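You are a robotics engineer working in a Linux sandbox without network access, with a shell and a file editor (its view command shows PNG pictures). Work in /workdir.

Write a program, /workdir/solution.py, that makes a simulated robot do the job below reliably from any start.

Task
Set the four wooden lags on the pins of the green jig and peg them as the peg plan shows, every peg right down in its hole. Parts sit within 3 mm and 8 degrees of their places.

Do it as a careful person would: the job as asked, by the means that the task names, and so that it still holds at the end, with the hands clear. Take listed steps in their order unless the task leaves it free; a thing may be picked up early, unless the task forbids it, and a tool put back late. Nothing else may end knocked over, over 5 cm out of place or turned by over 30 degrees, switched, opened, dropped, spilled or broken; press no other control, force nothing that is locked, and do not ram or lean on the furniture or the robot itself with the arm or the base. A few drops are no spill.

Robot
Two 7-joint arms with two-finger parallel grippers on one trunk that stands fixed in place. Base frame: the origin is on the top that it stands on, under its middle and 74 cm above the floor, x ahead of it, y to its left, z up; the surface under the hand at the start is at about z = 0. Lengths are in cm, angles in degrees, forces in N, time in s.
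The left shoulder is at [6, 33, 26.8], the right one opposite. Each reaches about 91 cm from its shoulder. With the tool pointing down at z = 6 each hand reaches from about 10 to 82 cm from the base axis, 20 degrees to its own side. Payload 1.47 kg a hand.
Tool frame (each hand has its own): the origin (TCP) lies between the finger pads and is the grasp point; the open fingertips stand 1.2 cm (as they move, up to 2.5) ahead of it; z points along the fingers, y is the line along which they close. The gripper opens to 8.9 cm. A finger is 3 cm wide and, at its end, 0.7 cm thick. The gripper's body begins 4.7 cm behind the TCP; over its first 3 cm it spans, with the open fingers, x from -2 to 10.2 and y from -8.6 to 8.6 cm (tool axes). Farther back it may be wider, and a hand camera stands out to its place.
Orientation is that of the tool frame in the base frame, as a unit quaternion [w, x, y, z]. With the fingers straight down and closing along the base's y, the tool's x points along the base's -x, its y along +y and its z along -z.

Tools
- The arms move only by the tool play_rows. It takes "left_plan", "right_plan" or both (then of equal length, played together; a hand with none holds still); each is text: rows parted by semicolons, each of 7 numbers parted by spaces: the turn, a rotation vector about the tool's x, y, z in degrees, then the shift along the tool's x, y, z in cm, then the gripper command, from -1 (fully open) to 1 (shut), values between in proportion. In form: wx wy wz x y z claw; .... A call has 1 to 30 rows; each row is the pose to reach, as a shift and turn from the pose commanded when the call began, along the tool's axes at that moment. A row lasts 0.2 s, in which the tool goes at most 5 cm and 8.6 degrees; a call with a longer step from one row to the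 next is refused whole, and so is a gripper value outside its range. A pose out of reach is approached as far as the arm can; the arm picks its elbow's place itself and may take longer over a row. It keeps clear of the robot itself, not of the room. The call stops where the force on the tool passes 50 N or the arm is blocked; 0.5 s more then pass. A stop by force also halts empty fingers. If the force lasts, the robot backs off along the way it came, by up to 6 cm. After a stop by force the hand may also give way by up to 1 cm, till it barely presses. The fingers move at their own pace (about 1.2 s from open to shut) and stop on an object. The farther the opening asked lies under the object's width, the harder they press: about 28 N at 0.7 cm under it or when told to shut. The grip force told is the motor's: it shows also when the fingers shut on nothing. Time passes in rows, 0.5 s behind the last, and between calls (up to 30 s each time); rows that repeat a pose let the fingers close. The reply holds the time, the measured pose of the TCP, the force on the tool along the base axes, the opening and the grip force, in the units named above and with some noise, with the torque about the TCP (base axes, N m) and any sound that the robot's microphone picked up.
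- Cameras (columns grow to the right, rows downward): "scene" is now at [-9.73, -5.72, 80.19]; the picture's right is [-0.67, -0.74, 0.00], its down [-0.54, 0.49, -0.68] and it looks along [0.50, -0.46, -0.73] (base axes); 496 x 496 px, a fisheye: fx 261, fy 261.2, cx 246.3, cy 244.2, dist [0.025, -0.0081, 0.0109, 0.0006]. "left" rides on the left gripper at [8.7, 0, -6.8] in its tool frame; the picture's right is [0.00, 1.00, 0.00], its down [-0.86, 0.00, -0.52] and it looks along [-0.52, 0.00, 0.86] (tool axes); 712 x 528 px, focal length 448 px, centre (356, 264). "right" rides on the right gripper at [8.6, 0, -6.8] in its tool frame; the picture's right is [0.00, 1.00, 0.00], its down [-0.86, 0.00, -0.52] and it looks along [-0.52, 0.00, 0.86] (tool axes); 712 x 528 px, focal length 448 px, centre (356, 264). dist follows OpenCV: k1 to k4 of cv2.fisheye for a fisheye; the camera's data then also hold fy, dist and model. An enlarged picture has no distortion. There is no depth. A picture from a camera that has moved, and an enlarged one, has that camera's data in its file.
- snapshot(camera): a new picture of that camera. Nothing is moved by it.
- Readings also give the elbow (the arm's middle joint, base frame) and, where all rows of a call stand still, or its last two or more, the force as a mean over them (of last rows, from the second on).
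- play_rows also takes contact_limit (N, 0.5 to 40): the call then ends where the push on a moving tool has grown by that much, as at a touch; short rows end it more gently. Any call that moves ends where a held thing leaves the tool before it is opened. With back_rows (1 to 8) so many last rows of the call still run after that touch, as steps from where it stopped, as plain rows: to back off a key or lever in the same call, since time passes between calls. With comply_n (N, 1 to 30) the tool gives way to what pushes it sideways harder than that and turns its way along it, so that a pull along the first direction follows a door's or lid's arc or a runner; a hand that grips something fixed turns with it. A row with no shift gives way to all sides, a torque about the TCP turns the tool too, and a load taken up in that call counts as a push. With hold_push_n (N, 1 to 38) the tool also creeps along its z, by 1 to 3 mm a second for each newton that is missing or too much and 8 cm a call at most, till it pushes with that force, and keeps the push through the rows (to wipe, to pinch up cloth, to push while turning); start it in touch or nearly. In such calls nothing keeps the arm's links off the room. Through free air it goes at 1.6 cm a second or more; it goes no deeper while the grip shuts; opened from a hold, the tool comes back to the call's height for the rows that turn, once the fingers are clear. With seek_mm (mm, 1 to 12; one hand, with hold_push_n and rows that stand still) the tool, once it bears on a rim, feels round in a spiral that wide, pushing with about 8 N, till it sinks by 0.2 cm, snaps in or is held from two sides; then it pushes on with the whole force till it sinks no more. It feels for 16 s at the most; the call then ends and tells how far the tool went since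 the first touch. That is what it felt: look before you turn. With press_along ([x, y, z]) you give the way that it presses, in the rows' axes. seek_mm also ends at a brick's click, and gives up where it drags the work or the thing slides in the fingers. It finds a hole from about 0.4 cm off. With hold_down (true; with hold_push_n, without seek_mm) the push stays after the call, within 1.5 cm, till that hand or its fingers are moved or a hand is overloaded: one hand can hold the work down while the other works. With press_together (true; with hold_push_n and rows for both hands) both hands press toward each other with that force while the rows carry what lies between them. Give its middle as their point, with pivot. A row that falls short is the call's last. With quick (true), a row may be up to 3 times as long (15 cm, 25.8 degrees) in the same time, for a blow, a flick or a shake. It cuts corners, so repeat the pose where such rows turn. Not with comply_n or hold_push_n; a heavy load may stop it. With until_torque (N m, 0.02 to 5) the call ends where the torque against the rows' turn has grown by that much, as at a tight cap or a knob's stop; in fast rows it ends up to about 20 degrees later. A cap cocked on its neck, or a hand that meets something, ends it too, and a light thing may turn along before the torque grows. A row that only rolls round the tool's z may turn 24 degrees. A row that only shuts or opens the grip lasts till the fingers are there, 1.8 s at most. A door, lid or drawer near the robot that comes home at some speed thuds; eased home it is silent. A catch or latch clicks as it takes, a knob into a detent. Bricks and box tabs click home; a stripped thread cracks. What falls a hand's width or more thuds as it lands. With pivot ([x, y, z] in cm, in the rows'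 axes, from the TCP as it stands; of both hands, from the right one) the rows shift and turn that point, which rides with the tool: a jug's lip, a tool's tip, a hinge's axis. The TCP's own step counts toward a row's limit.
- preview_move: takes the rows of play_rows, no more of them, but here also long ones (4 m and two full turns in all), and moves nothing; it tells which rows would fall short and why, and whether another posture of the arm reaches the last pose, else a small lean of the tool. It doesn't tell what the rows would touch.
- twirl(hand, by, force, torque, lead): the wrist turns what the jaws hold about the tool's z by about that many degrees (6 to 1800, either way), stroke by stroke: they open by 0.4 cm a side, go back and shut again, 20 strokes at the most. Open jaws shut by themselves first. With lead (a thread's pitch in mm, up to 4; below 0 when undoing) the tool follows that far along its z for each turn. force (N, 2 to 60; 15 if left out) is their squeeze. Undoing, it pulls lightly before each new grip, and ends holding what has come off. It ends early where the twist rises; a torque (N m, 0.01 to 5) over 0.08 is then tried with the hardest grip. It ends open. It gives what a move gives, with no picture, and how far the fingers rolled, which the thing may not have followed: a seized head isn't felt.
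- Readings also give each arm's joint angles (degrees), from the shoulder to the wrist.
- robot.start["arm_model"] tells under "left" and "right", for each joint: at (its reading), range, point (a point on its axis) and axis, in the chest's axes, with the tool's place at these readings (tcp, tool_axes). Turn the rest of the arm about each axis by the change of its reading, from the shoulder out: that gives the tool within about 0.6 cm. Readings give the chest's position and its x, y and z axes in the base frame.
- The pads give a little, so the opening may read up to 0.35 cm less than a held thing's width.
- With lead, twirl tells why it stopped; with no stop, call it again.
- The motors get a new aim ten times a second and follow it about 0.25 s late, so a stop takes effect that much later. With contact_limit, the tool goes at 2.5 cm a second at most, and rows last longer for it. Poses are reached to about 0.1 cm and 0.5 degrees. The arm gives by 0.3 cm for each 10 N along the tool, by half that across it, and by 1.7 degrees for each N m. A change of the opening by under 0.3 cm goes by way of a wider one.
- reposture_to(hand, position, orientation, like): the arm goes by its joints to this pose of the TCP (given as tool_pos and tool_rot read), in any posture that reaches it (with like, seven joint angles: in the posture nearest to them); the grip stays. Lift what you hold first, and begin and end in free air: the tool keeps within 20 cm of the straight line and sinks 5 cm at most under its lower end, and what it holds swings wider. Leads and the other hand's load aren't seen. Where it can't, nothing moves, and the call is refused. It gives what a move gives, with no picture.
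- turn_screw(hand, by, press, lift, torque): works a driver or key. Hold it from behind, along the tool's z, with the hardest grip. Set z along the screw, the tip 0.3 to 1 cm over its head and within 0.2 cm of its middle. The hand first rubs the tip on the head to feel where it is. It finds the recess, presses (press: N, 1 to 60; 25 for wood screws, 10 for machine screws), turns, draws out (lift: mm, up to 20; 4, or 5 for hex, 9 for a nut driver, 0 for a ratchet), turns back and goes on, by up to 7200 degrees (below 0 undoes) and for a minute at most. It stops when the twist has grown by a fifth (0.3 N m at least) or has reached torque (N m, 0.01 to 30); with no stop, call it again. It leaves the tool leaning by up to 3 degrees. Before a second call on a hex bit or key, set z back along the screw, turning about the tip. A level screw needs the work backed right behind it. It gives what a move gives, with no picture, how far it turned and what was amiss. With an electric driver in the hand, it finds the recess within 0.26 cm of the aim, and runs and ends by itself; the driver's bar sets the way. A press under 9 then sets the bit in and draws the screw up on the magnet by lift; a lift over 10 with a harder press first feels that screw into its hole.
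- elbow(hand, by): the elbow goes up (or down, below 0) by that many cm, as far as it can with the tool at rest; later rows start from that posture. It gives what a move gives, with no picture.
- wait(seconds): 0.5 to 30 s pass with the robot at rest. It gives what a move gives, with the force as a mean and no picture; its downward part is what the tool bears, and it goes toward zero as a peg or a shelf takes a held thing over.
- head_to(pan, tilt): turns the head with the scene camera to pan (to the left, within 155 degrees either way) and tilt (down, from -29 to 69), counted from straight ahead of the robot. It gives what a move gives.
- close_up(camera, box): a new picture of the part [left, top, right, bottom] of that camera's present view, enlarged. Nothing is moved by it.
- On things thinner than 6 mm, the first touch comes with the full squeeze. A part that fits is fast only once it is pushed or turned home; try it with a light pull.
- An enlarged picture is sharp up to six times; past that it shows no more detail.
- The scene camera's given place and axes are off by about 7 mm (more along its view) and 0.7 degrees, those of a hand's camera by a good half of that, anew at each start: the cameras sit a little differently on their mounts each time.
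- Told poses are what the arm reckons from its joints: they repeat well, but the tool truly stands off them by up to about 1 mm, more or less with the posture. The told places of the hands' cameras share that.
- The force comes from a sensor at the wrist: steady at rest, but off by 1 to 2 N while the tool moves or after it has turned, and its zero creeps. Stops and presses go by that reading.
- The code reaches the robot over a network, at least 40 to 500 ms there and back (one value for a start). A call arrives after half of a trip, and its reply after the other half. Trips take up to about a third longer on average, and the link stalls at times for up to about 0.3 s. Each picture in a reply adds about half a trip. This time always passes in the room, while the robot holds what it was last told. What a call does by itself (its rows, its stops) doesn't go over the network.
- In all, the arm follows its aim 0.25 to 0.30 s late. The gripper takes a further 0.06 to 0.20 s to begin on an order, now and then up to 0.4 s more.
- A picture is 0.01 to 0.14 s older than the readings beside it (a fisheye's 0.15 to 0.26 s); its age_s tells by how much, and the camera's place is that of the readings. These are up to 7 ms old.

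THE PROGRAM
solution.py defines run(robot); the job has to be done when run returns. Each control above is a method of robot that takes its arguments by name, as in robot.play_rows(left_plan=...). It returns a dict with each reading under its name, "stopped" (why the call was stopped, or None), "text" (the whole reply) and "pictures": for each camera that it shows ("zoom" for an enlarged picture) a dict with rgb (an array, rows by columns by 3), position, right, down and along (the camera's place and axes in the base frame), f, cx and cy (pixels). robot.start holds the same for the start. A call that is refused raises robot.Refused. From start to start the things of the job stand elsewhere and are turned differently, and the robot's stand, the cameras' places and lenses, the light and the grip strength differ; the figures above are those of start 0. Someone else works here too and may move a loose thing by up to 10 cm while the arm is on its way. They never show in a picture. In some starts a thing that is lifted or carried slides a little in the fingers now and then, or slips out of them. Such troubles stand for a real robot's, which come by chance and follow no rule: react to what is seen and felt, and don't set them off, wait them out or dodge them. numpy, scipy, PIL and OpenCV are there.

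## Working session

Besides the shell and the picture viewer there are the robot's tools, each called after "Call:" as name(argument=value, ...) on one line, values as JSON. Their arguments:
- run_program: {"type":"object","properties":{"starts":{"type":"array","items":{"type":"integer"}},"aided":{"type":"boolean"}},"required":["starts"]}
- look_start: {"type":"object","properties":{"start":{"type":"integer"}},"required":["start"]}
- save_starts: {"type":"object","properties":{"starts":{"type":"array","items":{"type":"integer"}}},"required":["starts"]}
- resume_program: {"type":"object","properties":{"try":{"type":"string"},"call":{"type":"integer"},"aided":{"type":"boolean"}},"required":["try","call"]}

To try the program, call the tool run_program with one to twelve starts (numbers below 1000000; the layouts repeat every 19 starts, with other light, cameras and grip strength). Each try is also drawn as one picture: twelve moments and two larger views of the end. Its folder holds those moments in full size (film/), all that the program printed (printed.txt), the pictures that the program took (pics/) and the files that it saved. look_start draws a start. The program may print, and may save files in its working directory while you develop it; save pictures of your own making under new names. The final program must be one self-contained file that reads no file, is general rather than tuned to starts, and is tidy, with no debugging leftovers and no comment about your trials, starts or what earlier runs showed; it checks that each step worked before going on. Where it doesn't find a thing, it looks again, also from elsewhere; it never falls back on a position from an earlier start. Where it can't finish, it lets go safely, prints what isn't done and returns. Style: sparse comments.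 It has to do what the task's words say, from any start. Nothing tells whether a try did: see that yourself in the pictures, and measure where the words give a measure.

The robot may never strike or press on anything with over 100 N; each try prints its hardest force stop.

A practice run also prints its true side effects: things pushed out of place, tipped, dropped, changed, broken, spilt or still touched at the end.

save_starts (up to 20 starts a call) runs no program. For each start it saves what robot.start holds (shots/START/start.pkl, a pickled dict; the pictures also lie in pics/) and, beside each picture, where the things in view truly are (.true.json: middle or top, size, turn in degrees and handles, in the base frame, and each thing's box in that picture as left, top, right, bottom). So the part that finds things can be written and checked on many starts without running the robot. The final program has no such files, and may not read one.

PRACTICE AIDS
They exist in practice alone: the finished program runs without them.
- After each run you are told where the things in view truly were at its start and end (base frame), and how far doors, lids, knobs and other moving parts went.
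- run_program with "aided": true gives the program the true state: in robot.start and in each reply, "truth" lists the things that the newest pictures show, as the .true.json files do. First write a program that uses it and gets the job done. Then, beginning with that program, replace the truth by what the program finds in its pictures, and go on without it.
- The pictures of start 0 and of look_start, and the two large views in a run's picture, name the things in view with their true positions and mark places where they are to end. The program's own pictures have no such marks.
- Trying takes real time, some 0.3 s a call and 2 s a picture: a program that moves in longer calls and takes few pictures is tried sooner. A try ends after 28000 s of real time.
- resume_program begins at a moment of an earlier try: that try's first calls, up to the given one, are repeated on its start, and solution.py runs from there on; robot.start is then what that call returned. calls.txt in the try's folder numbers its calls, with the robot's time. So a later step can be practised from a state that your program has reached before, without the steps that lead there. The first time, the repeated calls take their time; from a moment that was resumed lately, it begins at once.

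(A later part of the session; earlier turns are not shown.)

```bash
cd /workdir && cat dev/src/e_find.py
```

```text
# Finding things

LIGHT, DARK, COOL, GREY, DIM = (1, 0, 0), (-1, 0, 0), (-1, 0, 1.15), (1, -1.7, 0.7), (0, -1, 0)
JIG_RIM = ([Shape(slab(STRIPE_HALF, [PLATE_TOP], y=STRIPE_AT), LIGHT, 80),
            Shape(slab(JIG_HALF, [0.05, PLATE_TOP - 0.05]), COOL, 120)]
           + [Shape(disc(0.36, z, x, y), LIGHT, 14) for x, y, z in slab((9.07, 11.57), [1.3])])
JIG = (JIG_RIM + [Shape(slab((8.13, 0.745), [PLATE_TOP, 1.6], y=y), GREY, 40) for y in HOLES[[0, -1]]]
       + [Shape(disc(0.283, z, x, y), LIGHT, 12) for x, y, z in grid(ROWS, HOLES[[0, -1]], [PIN_TOP])])
LAG_HOLES = [Shape(disc(HOLE_RADIUS, 0, x), DARK, 16) for x in HOLES]
LAG = [Shape(slab(LAG_HALF, [0]), LIGHT, 100)] + LAG_HOLES
LAG_EDGE = [Shape(grid([-LAG_HALF[0], LAG_HALF[0]], [LAG_HALF[1]], [0, -LAG_HEIGHT]), LIGHT, 100)]
RACK = [Shape(slab(RACK_HALF, [0, RACK_TOP]), COOL, 100)]
RACK_HOLES = grid(np.linspace(-8, 8, 5), [-4, 0, 4], [RACK_TOP])
PEG_HEAD = [Shape(np.vstack([disc(0.53, 0), disc(PEG_RADIUS, -0.35), disc(PEG_RADIUS, -HEAD)]), DIM, 40)]
PLAN = ([Shape(slab(PANEL_HALF, [0]), DARK, 120), Shape(slab((10, 0.47), [0], 1, 15.2), LIGHT, 30)]
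        + [Shape(slab((1.93, 14.5), [0], x, -0.45), LIGHT, 50) for x in PLAN_ROWS])


def tints(picture):
    """How yellow, how green and how warm each pixel is."""
    r, g, b = cv2.GaussianBlur(picture.rgb, (0, 0), 0.9).transpose(2, 0, 1) + 3
    return (g - b) / (g + b), (g - np.maximum(r, b)) / (g + r), (r - b) / (r + b)


def patches(mask, area):
    contours, _ = cv2.findContours(mask.astype(np.uint8), cv2.RETR_LIST, cv2.CHAIN_APPROX_NONE)
    return [contour[:, 0] for contour in contours if cv2.contourArea(contour) > area]


def rectangle(picture, contour, z):
    """The frame, length and width of the level rectangle round a patch."""
    (x, y), (a, b), angle = cv2.minAreaRect(picture.on_level(contour, z)[:, :2].astype(np.float32))
    return level(x, y, 0, angle + 90 * (a < b)), max(a, b), min(a, b)


def best_of(fits, least):
    best = max(fits, key=lambda f: f.share, default=Fit(None, 0))
    return best.frame if best.share > least else None


def find_jig(pictures):
    found = []
    for picture in pictures:
        yellow, _, warm = tints(picture)
        for contour in (c for limit in (0.3, 0.37, 0.45, 0.52) for c in patches(yellow * picture.free > limit, 150)):
            stripe, length, width = rectangle(picture, contour, PLATE_TOP)
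            if not (6 < length < 17.5 and 0.5 < width < 1.7):
                continue
            for end, yaw in itertools.product((1, -1), (0, 180)):
                guess = stripe @ level(end * (STRIPE_HALF[0] - length / 2), yaw=yaw) @ level(y=-STRIPE_AT)
                plate = place(guess, squares(9, 2) * [1, 1.2, 1] + PLATE_TOP * UP)
                if np.mean((sample(warm, picture.pixels(plate)) < 0.12) & picture.sees(plate)) > 0.5:
                    found.append(fit([picture], JIG, fit([picture], JIG_RIM, guess, RAISED, 1).frame, RAISED))
    jig = best_of(found, 0.55)
    return None if jig is None else levelled(jig, 0)


def find_rack(pictures):
    found = []
    for picture in pictures:
        _, green, warm = tints(picture)
        for limit in (0.06, 0.11, 0.16, 0.21, 0.26):
            grey = cv2.morphologyEx(((warm < limit) & (green < 0.03)) * picture.free, cv2.MORPH_OPEN, np.ones((5, 5)))
            for contour in patches(grey, 5000):
                guess, length, width = rectangle(picture, contour, RACK_TOP)
                if abs(length - 2 * RACK_HALF[0]) < 2 and abs(width - 2 * RACK_HALF[1]) < 2:
                    found.append(fit([picture], RACK, guess, reach=0.9))
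    return best_of(found, 0.6)


def find_card(picture):
    """The pose of the plan's green panel: x up its face, y to the left."""
    yellow, green, _ = tints(picture)
    corners = np.array([(1, 1, 0), (1, -1, 0), (-1, -1, 0), (-1, 1, 0)]) * np.r_[PANEL_HALF, 0]
    for green_limit, yellow_limit in ((0.03, 0.45), (0.0, 0.38), (0.06, 0.52)):
        mask = ((green > green_limit) | (yellow > yellow_limit)) * picture.free
        for contour in patches(cv2.morphologyEx(mask, cv2.MORPH_CLOSE, np.ones((5, 5))), 4000):
            hull = cv2.convexHull(contour)
            quad = cv2.approxPolyDP(hull, 0.03 * cv2.arcLength(hull, True), True)[:, 0]
            for first in range(4 * (len(quad) == 4)):
                rays = (np.roll(quad, first, 0) - picture.centre) / picture.focal
                _, spin, shift = cv2.solvePnP(corners, rays, np.eye(3), None)
                guess = picture.frame @ pose(shift.ravel(), cv2.Rodrigues(spin)[0])
                if abs(guess[2, 1]) < 0.3 and guess[2, 0] > 0.5 and 5 < guess[2, 3] < 25:
                    card = fit([picture], PLAN, guess, FREE, 1.2)
                    if card.share > 0.7:
                        return card.frame
    return None


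def read_plan(picture, card):
    """The colour wanted in each hole, by row from the front and column from the stripe."""
    plan = {}
    for (row, x), (column, y) in itertools.product(enumerate(PLAN_ROWS), enumerate(PLAN_COLUMNS)):
        spots = place(card, np.vstack([disc(0.75, 0, x, y), slab((1.45, 0.8), [0], x, y)]))
        if not picture.sees(spots).all():
            return None
        colours = sample(picture.rgb, picture.pixels(spots))
        red, green, _ = np.median(colours[:-4], axis=0) / np.median(colours[-4:], axis=0)
        if green < 0.65:
            plan[row, column] = 'red' if red > 1.5 * green else 'black'
    return plan


def card_wedge(card):
    return Wedge(Block(levelled(card, 0) @ level(2.4, -3.6), (9.7, 21), 0, 26.5), card)


def hole_spots(picture):
    """Where the picture has a dark spot as big as a lag's hole, taken to be at the height of a lag on the bench."""
    size = HOLE_RADIUS * picture.scale(pose(picture.on_level(picture.centre, LAG_HEIGHT)))
    image = np.log(cv2.GaussianBlur(picture.rgb[..., 0], (0, 0), 0.3 * size) + 10)
    window = np.ones((2 * int(1.4 * size) + 1,) * 2, np.uint8)
    depth = cv2.GaussianBlur(cv2.morphologyEx(image, cv2.MORPH_BLACKHAT, window), (0, 0), 0.6 * size)
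    peaks = (depth == cv2.dilate(depth, window)) & (depth > 0.16) & (picture.free > 0)
    return picture.on_level(np.argwhere(peaks)[:, ::-1], LAG_HEIGHT)


def lag_through(picture, spots, holes):
    """The pose, but for its roll, of a lag whose holes are seen at these spots."""
    rays = unit(spots - picture.frame[:3, 3])
    across = np.eye(3) - rays[:, :, None] * rays[:, None]
    line = np.linalg.svd(np.concatenate([across, across * holes[:, None, None] / 10], 2).reshape(-1, 6))[2][-1]
    middle, along = line.reshape(2, 3) * 10 / norm(line[3:]) * np.sign(line[:3] @ rays[0])
    x, y = unit(along), unit(np.cross(UP, along))
    return pose(picture.frame[:3, 3] + middle, np.c_[x, y, np.cross(x, y)])


def hole_rows(picture):
    """Guesses at lags, from straight rows of evenly spaced spots."""
    spots = hole_spots(picture)
    tree, guesses = cKDTree(spots), {}
    ends = spots[tree.query_pairs(12, output_type='ndarray')].reshape(-1, 2, 3)
    ends = ends[norm(ends[:, 1] - ends[:, 0], axis=1) > 7.5]
    ends = ends[tree.query(np.linspace(ends[:, 0], ends[:, 1], 5))[0].max(0) < 0.3]
    for (a, b), first in itertools.product(ends, range(5)):
        shares = (HOLES - HOLES[first]) / (HOLES[first + 4] - HOLES[first])
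        gaps, nearest = tree.query(a + shares[:, None] * (b - a))
        matched = (gaps < 0.8) & (abs(np.cross(spots[nearest] - a, unit(b - a))[:, 2]) < 0.35)
        if matched.sum() >= 7:
            row = tuple(np.where(matched, nearest, -1))
            guesses[min(row, row[::-1])] = lag_through(picture, spots[nearest[matched]], HOLES[matched])
    return [guess for guess in guesses.values() if 0.3 < guess[2, 3] < 7 and abs(guess[2, 0]) < 0.5]


def on_side(lag):
    return abs(lag[2, 1]) > lag[2, 2]


def lag_model(lag):
    return LAG_EDGE + LAG_HOLES if on_side(lag) else LAG


def fit_any_roll(pictures, guess):
    """Fits a lag that may lie tilted; of one on its side, y points up."""
    rolled = [guess @ pose(axes=turn(0, roll)) for roll in range(-100, 101, 20)]
    rolled = [lag @ HALF_TURN if lag[2, 1] < 0 else lag for lag in rolled]
    facing = [lag for lag in rolled if all(unit(p.frame[:3, 3] - lag[:3, 3]) @ lag[:3, 2] > 0.15 for p in pictures)]
    best = max(facing, key=lambda lag: sum(likeness(p, lag_model(lag), [lag])[0] for p in pictures), default=guess)
    return fit(pictures, lag_model(best), best, FREE)


def find_lags(picture):
    """The lags in a picture. Those flat on the bench are exact; the others need a second view."""
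    fits = []
    for guess in hole_rows(picture):
        lag = fit_any_roll([picture], guess)
        flat = fit([picture], LAG, level(*picture.on_level(picture.pixels(guess[:3, 3]), LAG_HEIGHT), yaw_of(guess)))
        note('row', guess[:3, 3], 'free', lag.share, lag.frame[:3, 3], lag.frame[2, :3], 'flat', flat.share)
        fits.append(flat if flat.share > lag.share - 0.1 and lag.frame[2, 3] < LAG_HEIGHT + 0.35 else lag)
    found = []
    for lag in sorted(fits, key=lambda f: -f.share):
        if lag.share > 0.6 and not any(same_lag(lag.frame, other) for other in found):
            found.append(lag.frame)
    return found


def same_lag(a, b):
    along, across, _ = place(inv(levelled(a, 0)), b[:3, 3])
    return abs(along) < 8 and abs(across) < 1.8 and abs(a[:3, 0] @ b[:3, 0]) > 0.98


def lag_block(frame):
    return Block(frame, LAG_HALF, 0, frame[2, 3] + LAG_HALF[0] * abs(frame[2, 0]))


def peg_spots(picture):
    """Pixels where a dark or red blob as thick as a peg's head shows."""
    size = PEG_RADIUS * picture.focal / (picture.frame[2, 3] - 2)
    wide, narrow = (cv2.getStructuringElement(cv2.MORPH_ELLIPSE, (2 * int(k * size) + 1,) * 2) for k in (1.7, 0.7))
    image = np.log(cv2.GaussianBlur(picture.rgb[..., 1], (0, 0), 1) + 10)
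    depth = cv2.morphologyEx(cv2.morphologyEx(image, cv2.MORPH_BLACKHAT, wide), cv2.MORPH_OPEN, narrow)
    depth = cv2.GaussianBlur(depth, (0, 0), 0.6 * size)
    peaks = (depth == cv2.dilate(depth, wide)) & (depth > 0.12) & (picture.free > 0)
    return np.argwhere(peaks)[:, ::-1]


def standing_pegs(picture):
    """Pegs that seem to stand on the bench."""
    found = []
    for spot in picture.on_level(peg_spots(picture), SHANK + HEAD / 2):
        guess = best_shift(picture, PEG_HEAD, pose(spot + HEAD / 2 * UP), 0.5, 0.1)
        if guess.share > 0.7:
            found.append(fit([picture], PEG_HEAD, guess.frame, SHIFTED, 0.15))
    return [peg.frame for peg in sorted(found, key=lambda f: -f.share) if peg.share > 0.6]


def peg_colour(picture, frame):
    red, green, _ = np.median(sample(picture.rgb, picture.pixels(place(frame, disc(0.3, -1)))), axis=0)
    return 'red' if red > 1.7 * green + 10 else 'black'


def calibrate(pictures, jig):
    """Finds how the camera really sits on the hand, from views of the jig; returns the jig's fit."""
    eye = pictures[0].eye
    frames = [fit([p], JIG, best_shift(p, JIG_RIM, jig, 2, 0.2, (-1, 0, 1)).frame, FREE, 0.5).frame for p in pictures]
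    for _ in range(3):
        found = [edges(picture, JIG, frame, 0.12) for picture, frame in zip(pictures, frames)]

        def errors(v):
            doubt = untwist(eye.correction @ twist(v[:6])) * [0.5, 0.5, 0.2, 0.6, 0.6, 0.9]
            return np.r_[misfit(pictures, found, jig @ level(v[6], v[7], 0, v[8]), twist(v[:6])), np.tile(doubt, 100)]

        step = solve(errors, 9)
        eye.correction, jig = eye.correction @ twist(step[:6]), jig @ level(step[6], step[7], 0, step[8])
        frames = [jig] * len(pictures)
    return fit(pictures, JIG, jig, reach=0.15)
```

```bash
cd /workdir && cat dev/src/f_job.py; cat dev/hook.py dev/build.py dev/L.py
```

```text
# The job

Peg = namedtuple('Peg', 'frame colour')
Reach = namedtuple('Reach', 'cost tool joints')
OUT_OF_REACH = Reach(np.inf, None, None)
LAG_OPEN, LAG_RELEASE, PEG_OPEN, PEG_RELEASE = 3.9, 3.3, 2.5, 1.75
HALF_TURN = level(yaw=180)


def grip(x, z, lean):
    """A tool pose in a thing's frame, given by the place of the fingers' lower corner."""
    axes = turn(0, 180) @ turn(1, lean)
    return pose([x, 0, z] - axes @ [-1.5, 0, 2.5], axes)


def cheapest(reaches):
    return min(reaches, key=lambda reach: reach.cost, default=OUT_OF_REACH)


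class Job:
    def __init__(self, robot):
        self.arm = Arm(robot)
        self.eye = Eye(robot, self.arm)
        self.jig = self.rack = self.plan = None
        self.lags, self.pegs = [], []
        self.seated, self.pegged = {}, set()

    # Looking round

    def around(self, radius, bearing, z=0):
        return self.arm.chain.shoulder * [1, 1, 0] + radius * turn(2, bearing)[:, 0] + z * UP

    def views(self, targets, height, **options):
        for target in targets:
            try:
                yield self.eye.look(target, height, **options)
            except NoWay:
                continue

    def sweep(self, height=44):
        stops = [(26, -55), (26, 0), (26, 55), (34, 25), (34, -30), (26, -90), (42, -60), (42, 60), (24, 85)]
        return self.views([self.around(*stop) for stop in stops], height)

    def get_bearings(self):
        pictures, jig = [], None
        for picture in self.sweep():
            pictures.append(picture)
            jig = find_jig(pictures[-3:]) if len(pictures) >= 3 else None
            if jig is not None:
                break
        else:
            raise Setback('the jig is not to be seen')
        note('jig', jig[:2, 3], yaw_of(jig))
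        self.read_card(jig)
        middle = jig[:3, 3] + PLATE_TOP * UP
        close = [picture for height, heading, tilt in ((22, 0, -25), (28, 90, 0), (28, -90, 0))
                 for picture in self.views([middle], height, headings=heading + np.arange(-20, 21, 20), tilts=(tilt, tilt - 10))]
        found = calibrate(close + [p for p in pictures if p.sees(place(jig, slab((6, 8), [1]))).all()], jig)
        note('calibrated', found.share, found.frame[:2, 3], yaw_of(found.frame), untwist(self.eye.correction))
        if len(close) < 2 or found.share < 0.5:
            self.eye.correction = np.eye(4)
            raise Setback('the views of the jig do not agree')
        self.jig = found.frame
        for picture in pictures:
            self.note_lags(picture)
        self.rack = find_rack(pictures)

    def read_card(self, jig):
        behind = place(jig, [24, 0, 0]) - self.arm.chain.shoulder
        for swing in (-4, -20, 12, -40, 32, -60, 52):
            bearing = np.degrees(np.arctan2(behind[1], behind[0])) + swing
            for picture in self.views([self.around(41, bearing, 11)], 47, headings=[bearing], tilts=(30, 20)):
                card = find_card(picture)
                self.plan = None if card is None else read_plan(picture, card)
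                if self.plan:
                    note('card', card[:3, 3], yaw_of(card), ''.join(f'{r}{c}{v[0]} ' for (r, c), v in self.plan.items()))
                    self.arm.tall_things = [card_wedge(card)]
                    self.arm.floor, self.arm.far_edge = TRAVEL_FLOOR, card[0, 3] + 5
                    return
        raise Setback('the peg plan is not to be seen')

    def note_lags(self, picture):
        for z in (LAG_HEIGHT,):
            for lag in find_lags(picture, z, len(HOLES)):
                self.lags = [other for other in self.lags if distance(other, lag) > 2] + [lag]

    def seek_lags(self):
        self.lags = []
        self.arm.set_opening(FULL_OPENING)
        for picture in itertools.chain(self.views([self.arm.aim[:3, 3] * [1, 1, 0]], 40), self.sweep()):
            self.note_lags(picture)
            if len(self.lags) + len(self.seated) >= len(ROWS):
                break
        if not self.lags:
            raise Setback('no lag is to be seen')

    def seek_pegs(self):
        if self.rack is None:
            self.rack = next((rack for p in self.sweep() for rack in [find_rack([p])] if rack is not None), None)
        if self.rack is None:
            raise Setback('the peg rack is not to be seen')
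        picture = self.eye.look(self.rack[:3, 3], 32)
        self.rack = find_rack([picture])
        if self.rack is None:
            raise Setback('the peg rack has moved')
        self.pegs = []
        for hole in place(self.rack, RACK_HOLES):
            peg = best_shift(picture, PEG_HEAD, pose(hole + HEAD * UP), 0.2, 0.05)
            if peg.share > 0.55:
                self.pegs.append(Peg(peg.frame, peg_colour(picture, peg.frame)))
        note('rack', self.rack[:2, 3], ''.join(p.colour[0] for p in self.pegs))
        examined = []
        pictures = itertools.chain([picture], self.views([self.around(22, -90)], 34), self.sweep(36))
        while len(self.pegs) + len(self.pegged) < len(self.plan) and (picture := next(pictures, None)):
            for guess in standing_pegs(picture):
                if min(block.beside(guess[:3, 3]) for block in self.clutter()) < 0.3 or any(distance(guess, g) < 1.5 for g in examined):
                    continue
                examined.append(guess)
                close = list(self.views([guess[:3, 3]], 24, tilts=(-20, 20, 0)))
                peg = fit([picture] + close, PEG_HEAD, guess, (0, 1, 2))
                note('loose', peg.share, peg.frame[:3, 3], [likeness(p, PEG_HEAD, [peg.frame]) for p in [picture] + close])
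                if close and peg.share > 0.65 and abs(peg.frame[2, 3] - HEAD - SHANK) < 0.6:
                    self.pegs.append(Peg(levelled(peg.frame, HEAD + SHANK), peg_colour(picture, peg.frame)))
                    if len(self.pegs) + len(self.pegged) >= len(self.plan):
                        break

    # Planning

    def seat(self, row, jig=None):
        return (self.jig if jig is None else jig) @ level(ROWS[row], 0, SEAT_TOP, -90)

    def socket(self, hole):
        """Where a peg stands that is right down in a hole."""
        row, column = hole
        return self.seated[row] @ level(HOLES[column + 1], 0, HEAD)

    def clutter(self, but=None):
        """The low things that the fingers have to miss."""
        pins = grid([x for row, x in enumerate(ROWS) if row not in self.seated], HOLES[[0, -1]], [0])
        pegs = [peg.frame for peg in self.pegs] + [self.socket(hole) for hole in self.pegged]
        parts = ([lag_block(lag) for lag in self.lags + list(self.seated.values())]
                 + [Block(peg, (0, 0), PEG_RADIUS, peg[2, 3]) for peg in pegs])
        return ([part for part in parts if but is None or norm(part.frame[:3, 3] - but[:3, 3]) > 1]
                + [Block(self.jig @ pose(pin), (0, 0), 0.4, PIN_TOP) for pin in pins]
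                + [Block(self.jig, JIG_HALF, 0, PLATE_TOP)]
                + ([] if self.rack is None else [Block(self.rack, RACK_HALF, 0, RACK_TOP)]))

    def reach(self, tool, opening, clutter, near=None):
        room = block_gap(carry(tool, hand_balls(opening)), clutter)
        cost, joints = self.arm.best_posture(tool, opening) if room > 0.05 else (np.inf, None)
        if joints is None:
            return OUT_OF_REACH
        _, joints = self.arm.best_posture(raised(tool, 5), opening, joints)
        if joints is None:
            return OUT_OF_REACH
        swing = abs(joints - (self.arm.joints if near is None else near)).max()
        return Reach(cost + 8 * max(0.35 - room, 0) + swing / 120, tool, joints)

    def hover(self, tool, like):
        _, joints = self.arm.best_posture(self.arm.over(tool, self.arm.opening, self.arm.load), self.arm.opening, like)
        if joints is None:
            raise NoWay('no posture over the place')
        self.arm.travel(joints)
        return self.eye.snap()

    def grasp(self, tool, width, load):
        arm = self.arm
        arm.glide(raised(tool, max(arm.aim[2, 3] - tool[2, 3] - 0.5, 0)))
        if arm.feel(tool, 8) > 0.25:
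            raise Setback('the fingers met something on their way down')
        arm.set_opening(0)
        note('gripped', arm.opening, arm.reading['right_finger_force'], arm.reading['right_wrist_force'])
        if not width - 0.4 < arm.opening < width + 0.25:
            raise Setback('the fingers did not close on the part')
        arm.load = load
        arm.rise()

    def sink(self, goal, clearance, slack):
        """Lowers the held part into its place, feeling round for it where it lands on a rim."""
        arm = self.arm
        arm.glide(raised(goal, clearance))
        arm.feel(raised(goal, -0.5), 6)
        note('down', arm.measured()[2, 3] - goal[2, 3], arm.reading['right_wrist_force'])
        for _ in range(2):
            if arm.measured()[2, 3] - goal[2, 3] > slack:
                arm.feel_round(14, 0.4)
                note('seek', arm.measured()[:3, 3] - goal[:3, 3], arm.reading['stopped'])
        return arm.measured()[2, 3] - goal[2, 3] < slack

    # Lags

    def plan_lag(self, row):
        options = []
        for lean, offset in itertools.product((25, 35, 42, 12), (0, -2, 2, -3.5, 3.5, -4.5, -5.5, -6.5, -7.5)):
            hold = grip(offset - 0.4, -1.2, lean)
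            down = cheapest(self.reach(self.seat(row) @ end @ hold, LAG_RELEASE, self.clutter()) for end in (np.eye(4), HALF_TURN))
            for lag in self.lags if down.joints is not None else []:
                up = cheapest(self.reach(lag @ end @ hold, LAG_OPEN, self.clutter(lag), down.joints) for end in (np.eye(4), HALF_TURN))
                options.append((up.cost + down.cost + 0.7 * abs(offset) + abs(lean - 25) / 20, hold, up, down))
        cost, *best = min(options, key=lambda option: option[0], default=[np.inf])
        if np.isinf(cost):
            raise NoWay('no lag can be brought to its row')
        return best

    def set_lag(self, row):
        arm = self.arm
        hold, up, down = self.plan_lag(row)
        expected = up.tool @ inv(hold)
        note('LAG', row, expected[:2, 3], yaw_of(expected), 'hold', hold[:3, 3], np.degrees(np.arcsin(hold[0, 2])), up.joints, down.joints)
        arm.set_opening(LAG_OPEN)
        picture = self.hover(up.tool, up.joints)
        self.lags = [lag for lag in self.lags if distance(lag, expected) > 1]
        if not any(distance(lag, expected) < 0.6 for lag in find_lags(picture, expected[2, 3], 5)):
            self.lags = []
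            raise Setback('the lag has moved')
        lag = fit([picture], LAG, expected, reach=0.5)
        note('hover', lag.share, untwist(inv(expected) @ lag.frame))
        body = balls_at(place(inv(hold), grid(np.linspace(-10.6, 10.6, 12), [-1.3, 1.3], [-LAG_HEIGHT])))
        self.grasp(lag.frame @ hold, 2 * LAG_HALF[1], body)
        end = inv(self.seat(row)) @ down.tool @ inv(hold)
        picture = self.hover(down.tool, down.joints)
        for attempt in range(5):
            lag = fit([picture], LAG, picture.tool @ inv(hold), PITCHED, 0.6)
            jig = fit([picture], JIG, self.jig, reach=0.25)
            note('held', lag.share, untwist(hold @ inv(picture.tool) @ lag.frame), 'jig', jig.share, untwist(inv(self.jig) @ jig.frame))
            hold = inv(lag.frame) @ picture.tool
            seat = self.seat(row, jig.frame)
            goal = seat @ end @ hold
            if self.sink(goal, 2.3, 0.25):
                break
            arm.glide(raised(goal, 2.3), step=0.4)
            picture = self.eye.snap()
        else:
            raise Setback('the lag does not go on its pins')
        arm.release(LAG_RELEASE)
        arm.glide(raised(arm.aim, 5))
        picture = self.eye.snap()
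        lag = fit([picture], LAG, seat, FREE)
        note('seated', lag.share, untwist(inv(seat) @ lag.frame))
        self.seated[row] = fit([picture], LAG, seat).frame

    # Pegs

    def plan_peg(self, hole):
        spins = [level(yaw=yaw) for yaw in range(0, 360, 10)]
        pegs = [peg for peg in self.pegs if peg.colour == self.plan[hole]]
        for peg in sorted(pegs, key=lambda peg: (round(peg.frame[2, 3]), distance(peg.frame, self.jig))):
            options = []
            for extra, lean in ((0, 35), (1, 42)):
                hold = grip(-0.5, -1.7, lean)
                down = cheapest(self.reach(self.socket(hole) @ spin @ hold, PEG_RELEASE, self.clutter()) for spin in spins)
                up = cheapest(self.reach(peg.frame @ spin @ hold, PEG_OPEN, self.clutter(peg.frame), down.joints) for spin in spins)
                options.append((up.cost + down.cost + extra, peg, hold, up, down))
            cost, *best = min(options, key=lambda option: option[0])
            if np.isfinite(cost):
                return best
        raise NoWay('no peg can be brought to its hole')

    def set_peg(self, hole):
        arm, row = self.arm, hole[0]
        peg, hold, up, down = self.plan_peg(hole)
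        expected = up.tool @ inv(hold)
        note('PEG', hole, expected[:2, 3], yaw_of(expected), yaw_of(down.tool), np.degrees(np.arcsin(hold[0, 2])), down.joints)
        arm.set_opening(PEG_OPEN)
        picture = self.hover(up.tool, up.joints)
        self.pegs = [other for other in self.pegs if other is not peg]
        seen = fit([picture], PEG_HEAD, best_shift(picture, PEG_HEAD, expected, 0.5, 0.05).frame, (0, 1), 0.12)
        note('hover', seen.share, untwist(inv(expected) @ seen.frame)[:2])
        if seen.share < 0.4:
            raise Setback('the peg has moved')
        self.grasp(seen.frame @ hold, 2 * PEG_RADIUS, balls_at(place(inv(hold), [-(HEAD + SHANK) * UP])))
        spin = inv(self.socket(hole)) @ down.tool @ inv(hold)
        picture = self.hover(down.tool @ inv(hold) @ level(-1.0) @ hold, down.joints)
        free = [shape for k, shape in enumerate(LAG_HOLES[1:-1]) if (row, k) not in self.pegged]
        for attempt in range(4):
            held = fit([picture], PEG_HEAD, picture.tool @ inv(hold), (0, 1), 0.3)
            lag = fit([picture], LAG[:1] + free, self.seated[row], reach=0.25)
            note('held', held.share, untwist(hold @ inv(picture.tool) @ held.frame)[:2], 'lag', lag.share, untwist(inv(self.seated[row]) @ lag.frame)[[0, 1, 5]])
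            self.seated[row] = lag.frame
            goal = self.socket(hole) @ spin @ hold
            arm.glide(raised(goal, SHANK + HEAD + 0.3))
            if self.sink(goal, SHANK + 0.6, 0.6):
                break
            arm.rise()
            picture = self.eye.snap()
        else:
            raise Setback('the peg does not go into its hole')
        arm.release(PEG_RELEASE)
        arm.rise()
        check = fit([self.eye.snap()], PEG_HEAD, self.socket(hole), (0, 1), 0.2)
        note('check', check.share, untwist(inv(self.socket(hole)) @ check.frame)[:2])
        self.pegged.add(hole)

    def work(self):
        if self.jig is None:
            self.get_bearings()
        for row in range(len(ROWS)):
            if row not in self.seated:
                if not self.lags:
                    self.seek_lags()
                self.set_lag(row)
        foot = self.arm.column.frame
        for hole in sorted(set(self.plan) - self.pegged, key=lambda hole: distance(self.socket(hole), foot)):
            if not any(peg.colour == self.plan[hole] for peg in self.pegs):
                self.arm.set_opening(FULL_OPENING)
                self.seek_pegs()
            self.set_peg(hole)
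        self.arm.set_opening(FULL_OPENING)
        self.eye.look(self.jig[:3, 3], 30)


def run(robot):
    job = Job(robot)
    job.arm.park_left()
    for _ in range(3):
        try:
            job.work()
            break
        except Setback as setback:
            note('SETBACK', setback, job.arm.reading['text'][-300:] if 'sound' in job.arm.reading['text'] else '')
            print(setback)
            job.arm.release(job.arm.opening + 0.6)
            job.arm.rise()
            job.lags, job.pegs = [], []
            job.arm.set_opening(FULL_OPENING)
            job.eye.look(job.jig[:3, 3], 40)


# ---- development hooks (not part of the final file) ----
import pickle as _pickle, time as _time, traceback as _tb
_run = run


class _Logged:
    def __init__(self, robot):
        self._r, self.start, self.Refused = robot, robot.start, robot.Refused
        self.last, self.n, self.log, self.pics = robot.start, 0, [], 0

    def __getattr__(self, name):
        f = getattr(self._r, name)

        def call(**kw):
            self.n += 1
            try:
                o = f(**kw)
            except self.Refused as e:
                self.log.append(dict(n=self.n, name=name, kw=kw, refused=str(e)))
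                note('REFUSED', name, str(e)[:150])
                raise
            if 'right_tool_pos' in o:
                self.last = o
            e = dict(n=self.n, name=name, kw=kw, out={k: v for k, v in o.items() if k != 'pictures'})
            if o.get('pictures'):
                self.pics += 1
                p = list(o['pictures'].values())[0]
                e['shot'] = {k: v for k, v in p.items() if k != 'rgb'}
                e['pic'] = self.pics
                e['opening'] = self.last['right_opening']
                e['correction'] = _EYE[0].correction.copy() if _EYE else np.eye(4)
            self.log.append(e)
            return o
        return call


_EYE, _ROB = [], []
_eye_init = Eye.__init__


def _init(self, *a):
    _eye_init(self, *a)
    _EYE.append(self)


Eye.__init__ = _init


def note(*a):
    r = _ROB[0]
    with np.printoptions(precision=2, suppress=True, linewidth=200):
        with open('notes.txt', 'a') as f:
            print(f"[{r.last.get('time', 0):.0f}s c{r.n} p{r.pics}]", *[f'{x:.2f}' if isinstance(x, float) else x for x in a], file=f)


def run(robot):
    r = _Logged(robot)
    _ROB.append(r)
    try:
        _run(r)
    except Exception:
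        note(_tb.format_exc())
        print(_tb.format_exc()[-900:])
    finally:
        start = {k: v for k, v in robot.start.items() if k != 'pictures'}
        start['pictures'] = {c: {k: v for k, v in p.items() if k != 'rgb'} for c, p in robot.start.get('pictures', {}).items()}
        _pickle.dump(dict(start=start, log=r.log), open('log.pkl', 'wb'))
        note('END cpu', _time.process_time())
"""python3 dev/build.py [final] [extra files...]: lines holding only a note(...) call are dropped from the final build"""
import sys, glob, re
args=sys.argv[1:]
final='final' in args
extra=[a for a in args if a!='final']
parts=[open(f).read().rstrip('\n')+'\n' for f in sorted(glob.glob('/workdir/dev/src/*.py'))]
s='\n\n'.join(parts)
open('/workdir/dev/lib.py','w').write(s+'\n\ndef note(*a):\n    if VERBOSE: print(*a)\nVERBOSE=False\n')
if final:
    s=''.join(l for l in s.splitlines(True) if not re.match(r'\s*note\(',l))
else:
    s+=''.join('\n\n'+open(f).read() for f in extra)+open('/workdir/dev/hook.py').read()
open('/workdir/solution.py','w').write(s)
compile(s,'solution.py','exec')
print(len(s.splitlines()),'lines')
import sys, glob, pickle, types
sys.path.insert(0,'/workdir/dev')
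from lib import *
import lib
from PIL import Image
np.set_printoptions(precision=3, suppress=True, linewidth=190)
class FakeEye: pass
def load_run(d, corr=True):
    if not d.startswith('/'): d='/workdir/runs/'+d
    L=pickle.load(open(d+'/log.pkl','rb'))
    rob=types.SimpleNamespace(start=L['start'])
    arm=Arm(rob); eye=Eye(rob,arm)
    files=sorted(f for f in glob.glob(d+'/pics/*.png') if not f.split('/')[-1].startswith('000_'))
    files.sort(key=lambda f:int(f.split('/')[-1].split('_')[0]))
    last=L['start']
    for e in L['log']:
        if 'right_tool_pos' in e.get('out',{}): last=e['out']
        e['last']=last
    es=[e for e in L['log'] if 'shot' in e]
    if corr and es: eye.correction=es[-1]['correction']
    class Pics:
        def __len__(s): return len(es)
        def __getitem__(s,k):
            e=es[k-1]; shot=dict(e['shot']); shot['rgb']=np.array(Image.open(files[k-1]).convert('RGB'))
            p=Picture(eye,shot,e['last']); p.truth=e['out'].get('truth'); return p
    return types.SimpleNamespace(P=Pics(),arm=arm,eye=eye,log=L['log'],start=L['start'],files=files,n=len(es))
def load_old(run,names):
    import u
    s=pickle.load(open(f"/workdir/shots/{run.split('start')[1]}/start.pkl",'rb')); rob=types.SimpleNamespace(start=s)
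    eye=Eye(rob,Arm(rob)); out=[]
    for n in names.split():
        p=u.load(f'/workdir/runs/{run}/{n}.pkl'); out.append(Picture(eye,p,p['last']))
    return eye,out
def save(ims,cols=2,sc=1.0,f='/workdir/v/a.png'):
    ims=[np.clip(i,0,255).astype(np.uint8) for i in ims]
    ims=[np.dstack([i]*3) if i.ndim==2 else i for i in ims]
    h=max(i.shape[0] for i in ims); w=max(i.shape[1] for i in ims)
    ims=[np.pad(i,((0,h-i.shape[0]),(0,w-i.shape[1]),(0,0))) for i in ims]
    while len(ims)%cols: ims.append(ims[0]*0)
    M=np.vstack([np.hstack(ims[i:i+cols]) for i in range(0,len(ims),cols)])
    if sc!=1: M=cv2.resize(M,None,fx=sc,fy=sc,interpolation=cv2.INTER_AREA if sc<1 else cv2.INTER_CUBIC)
    Image.fromarray(M).save(f)
def dots(im,uv,col=(255,0,255),r=1):
    for x,y in np.asarray(uv).reshape(-1,2):
        if abs(x)<5000 and abs(y)<5000: cv2.circle(im,(int(round(x*16)),int(round(y*16))),int(r*16),col,-1,cv2.LINE_AA,4)
    return im
def u8(p): return np.ascontiguousarray(p.rgb.astype(np.uint8))
```

```bash
cd /workdir && cat dev/t_pegs.py dev/t_lags.py dev/p_drop.py; cat /tmp/x.py; ls runs | tail -40; ls shots/0 shots/0/pics
```

```text
import sys,glob,re,time,copy; sys.path.insert(0,'dev')
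from L import *
PEG = PEG_HEAD + [Shape(np.vstack([disc(0.38, -HEAD), disc(0.38, -3.0), disc(0.27, -HEAD - SHANK)]), DIM, 24)]
def greenness(picture):
    r, g, _ = np.log(cv2.GaussianBlur(picture.rgb, (0, 0), 1.2) + 3).transpose(2, 0, 1)
    return g - r
def peg_view(picture, neutral):
    view = copy.copy(picture)
    view.rgb = picture.rgb * np.exp(8 * np.clip(greenness(picture) - neutral + 0.02, 0, 0.12))[..., None]
    return view
def attitudes(tilts, step):
    return [turn(2, yaw) @ turn(1, tilt) for tilt in tilts for yaw in (range(0, 360, step) if tilt % 180 else [0])]
def match_peg(views, middles, atts):
    best = Fit(None, -1)
    for axes in atts:
        frames = np.tile(pose(axes=axes), (len(middles), 1, 1))
        frames[:, :3, 3] = middles + axes[:, 2] * HEAD / 2
        scores = np.mean([likeness(v, PEG, frames, 0.16 * v.scale(frames[0])) for v in views], axis=0)
        if scores.max() > best.share: best = Fit(frames[scores.argmax()], scores.max())
    return best
def sightings(view, skip):
    out=[]
    for spot in peg_spots(view):
        if skip(spot): continue
        middles = np.vstack([view.on_level(spot, z) + squares(0.6, 0.2) for z in (1, 3.5)])
        g=match_peg([view], middles, attitudes((0, 90), 20))
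        if g.share>0.4:
            f=fit([view],PEG,g.frame,(0,1,2,3,4),0.2)
            out.append((g.share,likeness(view,PEG,[f.frame])[0],f.share,g.frame))
    return sorted(out,key=lambda o:-o[0])
if __name__=='__main__':
  ims=[]
  for s,jy in ((13,-33),(15,-43),(17,-33)):
    R=load_run(f'014_start{s}')
    ks=[int(re.search(r'p(\d+)\]',l)[1]) for l in open(f'runs/014_start{s}/notes.txt') if 'pegview' in l]
    T={tuple(t['centre']):(t['name'][0],t['yaw'],t['tilt']) for k in ks for t in R.P[k].truth if t['name'].endswith('peg')}
    C=np.array(list(T)); p=R.P[ks[1]]
    neutral=np.median(sample(greenness(p),p.pixels(squares(5,0.5)+[21,jy-21.5,1.8])))
    for k in ks[:2]:
        v=peg_view(R.P[k],neutral); t0=time.time(); S=sightings(v,lambda s:False); im=u8(R.P[k]); im=np.ascontiguousarray(np.clip(v.rgb,0,255).astype(np.uint8))
        line=f'{s} p{k} n{len(peg_spots(v))} {time.time()-t0:.1f}s: '; hit=set()
        for sc,l2,sh,f in S:
            d=norm(v.pixels(C)-v.pixels(place(f,[0,0,-1.65])),axis=1)/v.scale(f); i=d.argmin()
            ok=d[i]<1.2; hit|={i} if ok else set()
            if not ok or C[i][2] not in (2.2,3.4): line+=f"{'z%.1ft%d'%(C[i][2],T[tuple(C[i])][2]) if ok else 'FALSE'}:{sc:.2f}/{l2:.2f}/{sh:.2f} "
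            dots(im,v.pixels(place(f,outline(v,PEG,f)[0])),(0,255,0) if ok else (255,0,255))
        line+=' MISS '+str([C[i].tolist() for i in range(len(C)) if i not in hit and v.sees(C[i])])
        print(line); ims.append(im)
  save(ims[2:],2)
import sys,glob,re,time; sys.path.insert(0,'dev')
from L import *
from multiprocessing import Pool
def one(a):
    run,k=a
    R=load_run(run); p=R.P[k]; t0=time.time()
    F=find_lags(p); dt=time.time()-t0
    T=[t for t in p.truth if 'lag' in t['name']]
    s=f'{run} p{k} tilt{np.degrees(np.arccos(-p.frame[2,2])):.0f} {dt:.1f}s:'
    used=set()
    for t in T:
        c=np.array(t['centre']); d=[norm(place(f,[0,0,-.7])-c) for f in F]
        vis=p.sees(c+np.outer([-10,-5,0,5,10],turn(2,t['yaw'])[:,0])).all()
        seated=t['tilt']==0 and abs(c[2]-2.3)<.05 and abs(abs(t['yaw'])-90)<1
        if d and min(d)<2:
            i=int(np.argmin(d)); used.add(i); f=F[i]
            s+=f" [z{c[2]} t{t['tilt']}: e{d[i]:.1f} t{np.degrees(np.arccos(min(f[2,2],1))):.0f}{'F' if f[2,2]==1 else ''}]"
        elif vis and not seated: s+=f" [z{c[2]} t{t['tilt']}: MISS]"
    for i,f in enumerate(F):
        if i not in used: s+=f' FALSE{f[:3,3].round(1)}'
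    return s
if __name__=='__main__':
    jobs=[]
    for s in (12,13,14,16):
        jobs+=[(f'013_start{s}',int(re.search(r'p(\d+)\]',l)[1])) for l in open(f'runs/013_start{s}/notes.txt') if 'lagview' in l][:10]
    jobs+=[('012_start11',k) for k in (16,17,19,20)]+[('012_start3',k) for k in (18,19,20,21,22)]+[('014_start18',k) for k in (12,14,15)]
    with Pool(8) as P:
        for s in P.map(one,jobs): print(s)
def run(robot):
    job = Job(robot); arm = job.arm
    arm.park_left()
    job.get_bearings()
    rng = np.random.default_rng(int(abs(job.lags[0][0, 3]) * 1000))
    def look_round(tag, spots):
        arm.set_opening(FULL_OPENING)
        for t, h, kw in spots:
            try:
                job.eye.look(place(job.jig, t), h, **kw); note(tag, t, h, kw)
            except Setback as e:
                note('noview', t, e)
    def toss(yaws, hold, x, y, z):
        for _ in range(40):
            T = job.jig @ level(rng.uniform(*x), rng.uniform(*y), z, rng.uniform(*yaws)) @ hold
            T2 = pose([0, 5 * (1 if z > 8 else -1), 0]) @ T
            if arm.best_posture(T2, arm.opening, arm.joints)[1] is None: continue
            _, q = arm.best_posture(T, arm.opening, arm.joints)
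            if q is not None and abs(q - arm.joints).max() < 140 and arm.clearance(q[None], arm.opening, arm.load)[0] > 0:
                arm.travel(q)
                arm.load = arm.load[:0]
                arm.claw = 1 - 2 * (arm.opening + 1) / FULL_OPENING
                arm.glide(T2, step=1.3)
                return
    def drop_lag():
        hold, up, down = job.plan_lag(3)
        lag = up.tool @ inv(hold)
        job.lags = [l for l in job.lags if distance(l, lag) > 1]
        arm.set_opening(LAG_OPEN)
        p = job.hover(up.tool, up.joints)
        job.grasp(fit([p], LAG, lag).frame @ hold, 2.6, balls_at(place(inv(hold), grid(np.linspace(-10.6, 10.6, 12), [-1.3, 1.3], [-LAG_HEIGHT]))))
        toss((-180, 180), hold, (-1, 6), (2, 18), 7.6)
    def drop_peg(x, y):
        hole = sorted(set(job.plan) - job.pegged)[-1]
        if rng.random() < 0.25 and any(p.colour == 'red' for p in job.pegs): hole = (0, 6)
        peg, hold, up, down = job.plan_peg(hole)
        job.pegs = [o for o in job.pegs if o is not peg]
        arm.set_opening(PEG_OPEN)
        job.hover(up.tool, up.joints)
        job.grasp(up.tool, 1.3, balls_at(place(inv(hold), [-(HEAD + SHANK) * UP])))
        toss((-180, 180), hold, x, y, 9.5)
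    def safely(f, *a):
        try:
            f(*a)
        except Setback as e:
            note('SETBACK', e); arm.release(arm.opening + 0.6); arm.rise()
            if f == job.set_lag or f == drop_lag: job.seek_lags()
    if MODE == 'lag':
        safely(job.set_lag, 0)
        oblique = [([0, 4, 1], 36, dict(headings=range(h - 30, h + 31, 15), tilts=(-40, 40))) for h in (0, 90, 180, 270)]
        for _ in range(3):
            safely(drop_lag)
            look_round('lagview', [([0, 4, 1], 42, {}), ([0, 20, 0], 42, {})] + oblique)
    else:
        for _ in range(2):
            for row in range(4):
                if row not in job.seated: safely(job.set_lag, row)
        job.plan = {h: c for h, c in job.plan.items() if h[0] in job.seated and h not in ((0, 1), (1, 1))}
        job.seek_pegs()
        for hole in ((1, 2), (2, 3)): safely(job.set_peg, hole)
        for x, y in (((-6, 7), (-26, -16)), ((-6, 7), (-26, -16)), ((-5, 6), (-12, 2)), ((-5, 6), (-12, 2)), ((-5, 6), (-12, 2)), ((-6, 7), (-20, -12))):
            safely(drop_peg, x, y)
        spots = [([0, 0, 1], 30, {}), ([0, -21, 1], 32, {}), ([12, -10, 0], 34, {}), ([5, 20, 0], 36, {}), ([-15, -20, 0], 36, {})]
        spots += [([0, y, 2], 22, dict(headings=(70, 90, 110, 250, 270, 290), tilts=(t,))) for y in (-6, 6) for t in (-20, 20)]
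        look_round('pegview', spots)
import sys,glob,re,json,collections; sys.path.insert(0,'dev')
from L import *
D=collections.defaultdict(dict)
for d in sorted(glob.glob('runs/01[0-4]_start*')):
    R=load_run(d.split('/')[1]); N=open(d+'/notes.txt').read()
    m=re.search(r'calibrated \S+ \[(.*?)\]',N)
    if not m: continue
    jy=round(float(m[1].split()[1]))
    for e in R.log:
        for t in e.get('out',{}).get('truth') or []:
            if not re.search('dobby lag|k peg|d peg',t['name']) and 'centre' in t: D[t['name']][d]=(t['centre'][0],t['centre'][1]-jy,t['foot_top_z'][1],t['yaw'],*t['size'])
for n,v in D.items():
    A=np.array(list(v.values())); print(n,len(A),A.min(0)[:4],A.max(0)[:4],A[0,4:])
R=load_run('012_start9'); save([R.P[k].rgb for k in (1,68,70,71)],2,0.8)
002_start2
003_start0
004_start0
005_start0
005_start10
006_start0
007_start0
008_start0
008_start1
008_start2
009_start0
009_start1
010_start0
010_start1
010_start2
010_start3
010_start4
010_start5
011_start4
011_start5
012_start10
012_start11
012_start2
012_start3
012_start4
012_start5
012_start6
012_start7
012_start8
012_start9
013_start12
013_start13
013_start14
013_start16
014_start12
014_start13
014_start15
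014_start17
014_start18
shots/0:
pics
start.pkl

shots/0/pics:
000_left.json
000_left.png
000_left.true.json
000_right.json
000_right.png
000_right.true.json
000_scene.json
000_scene.png
000_scene.true.json
```

View /workdir/start0/pics/000_scene.png

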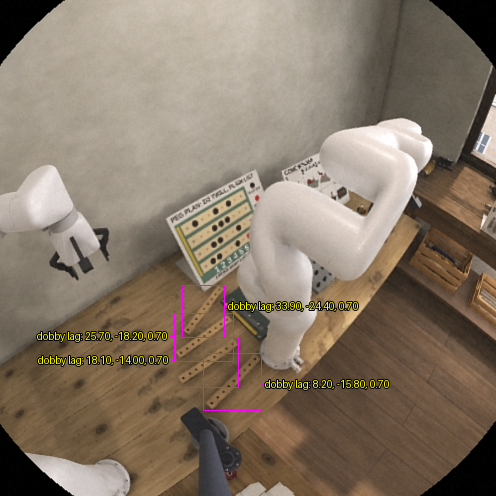

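```bash
cd /workdir && sed -i "s/t\['foot_top_z'\]\[1\],t\['yaw'\],\*t\['size'\]/t.get('foot_top_z',[0,-1])[1],t.get('yaw',0),*t.get('size',[0,0,0])/" /tmp/x.py && python3 /tmp/x.py
```

```text
peg plan 27 [  44.8  -10.8   26.5 -104. ] [ 50.8   5.5  26.5 -78. ] [42.  19.3 26.5]
large gear wheel 26 [ 22.  -35.5   4.6 -90. ] [ 22.  -35.5   4.6 -90. ] [8.  7.9 4.6]
red spool 16 [-11.5  46.    2.2   0. ] [-11.5  46.    2.2   0. ] [3.8 3.8 2.2]
mailer right front ear 18 [-19.6  45.2  -1.    0. ] [-19.6  45.2  -1.    0. ] [0. 0. 0.]
green spool 16 [-11.5  62.    2.2   0. ] [-11.5  62.    2.2   0. ] [3.8 3.8 2.2]
mailer right side 15 [-19.6  54.3  -1.    0. ] [-19.6  54.3  -1.    0. ] [0. 0. 0.]
mailer inner wall 12 [-31.   40.3  -1.    0. ] [-31.   40.3  -1.    0. ] [0. 0. 0.]
mailer wall top 10 [-31.   42.8  -1.    0. ] [-31.   42.8  -1.    0. ] [0. 0. 0.]
mailer front wall 8 [-31.   45.4  -1.    0. ] [-31.   45.4  -1.    0. ] [0. 0. 0.]
leaflet 15 [ 43.8 -55.   26.5 -90. ] [ 43.9 -55.   26.5 -90. ] [42.  19.3 26.5]
crank handle 27 [ 12.  -36.1   5.3 -90. ] [ 12.  -36.1   5.3 -90. ] [7.6 2.7 5.3]
yellow spool 15 [-11.5  54.    2.2   0. ] [-11.5  54.    2.2   0. ] [3.8 3.8 2.2]
brass thumb nut 9 [  6.  -53.5   1.5 -90. ] [  6.  -46.5   1.5 -90. ] [2.7 2.7 1.5]
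cone plate 9 [  7.5 -62.5   1.2 -90. ] [  7.5 -62.5   1.2 -90. ] [5.3 5.3 1.2]
blue cap 9 [  5.  -37.5   1.4 -90. ] [  5.  -37.5   1.4 -90. ] [1.8 1.8 1.4]
winding cone 2 [  7. -72.   6. -90.] [  7. -72.   6. -90.] [4. 4. 6.]
small gear wheel 1 [ 16.5 -71.5   4.4 -90. ] [ 16.5 -71.5   4.4 -90. ] [3.4 3.4 4.4]
mailer right back ear 1 [-19.6  63.2  -1.    0. ] [-19.6  63.2  -1.    0. ] [0. 0. 0.]
```

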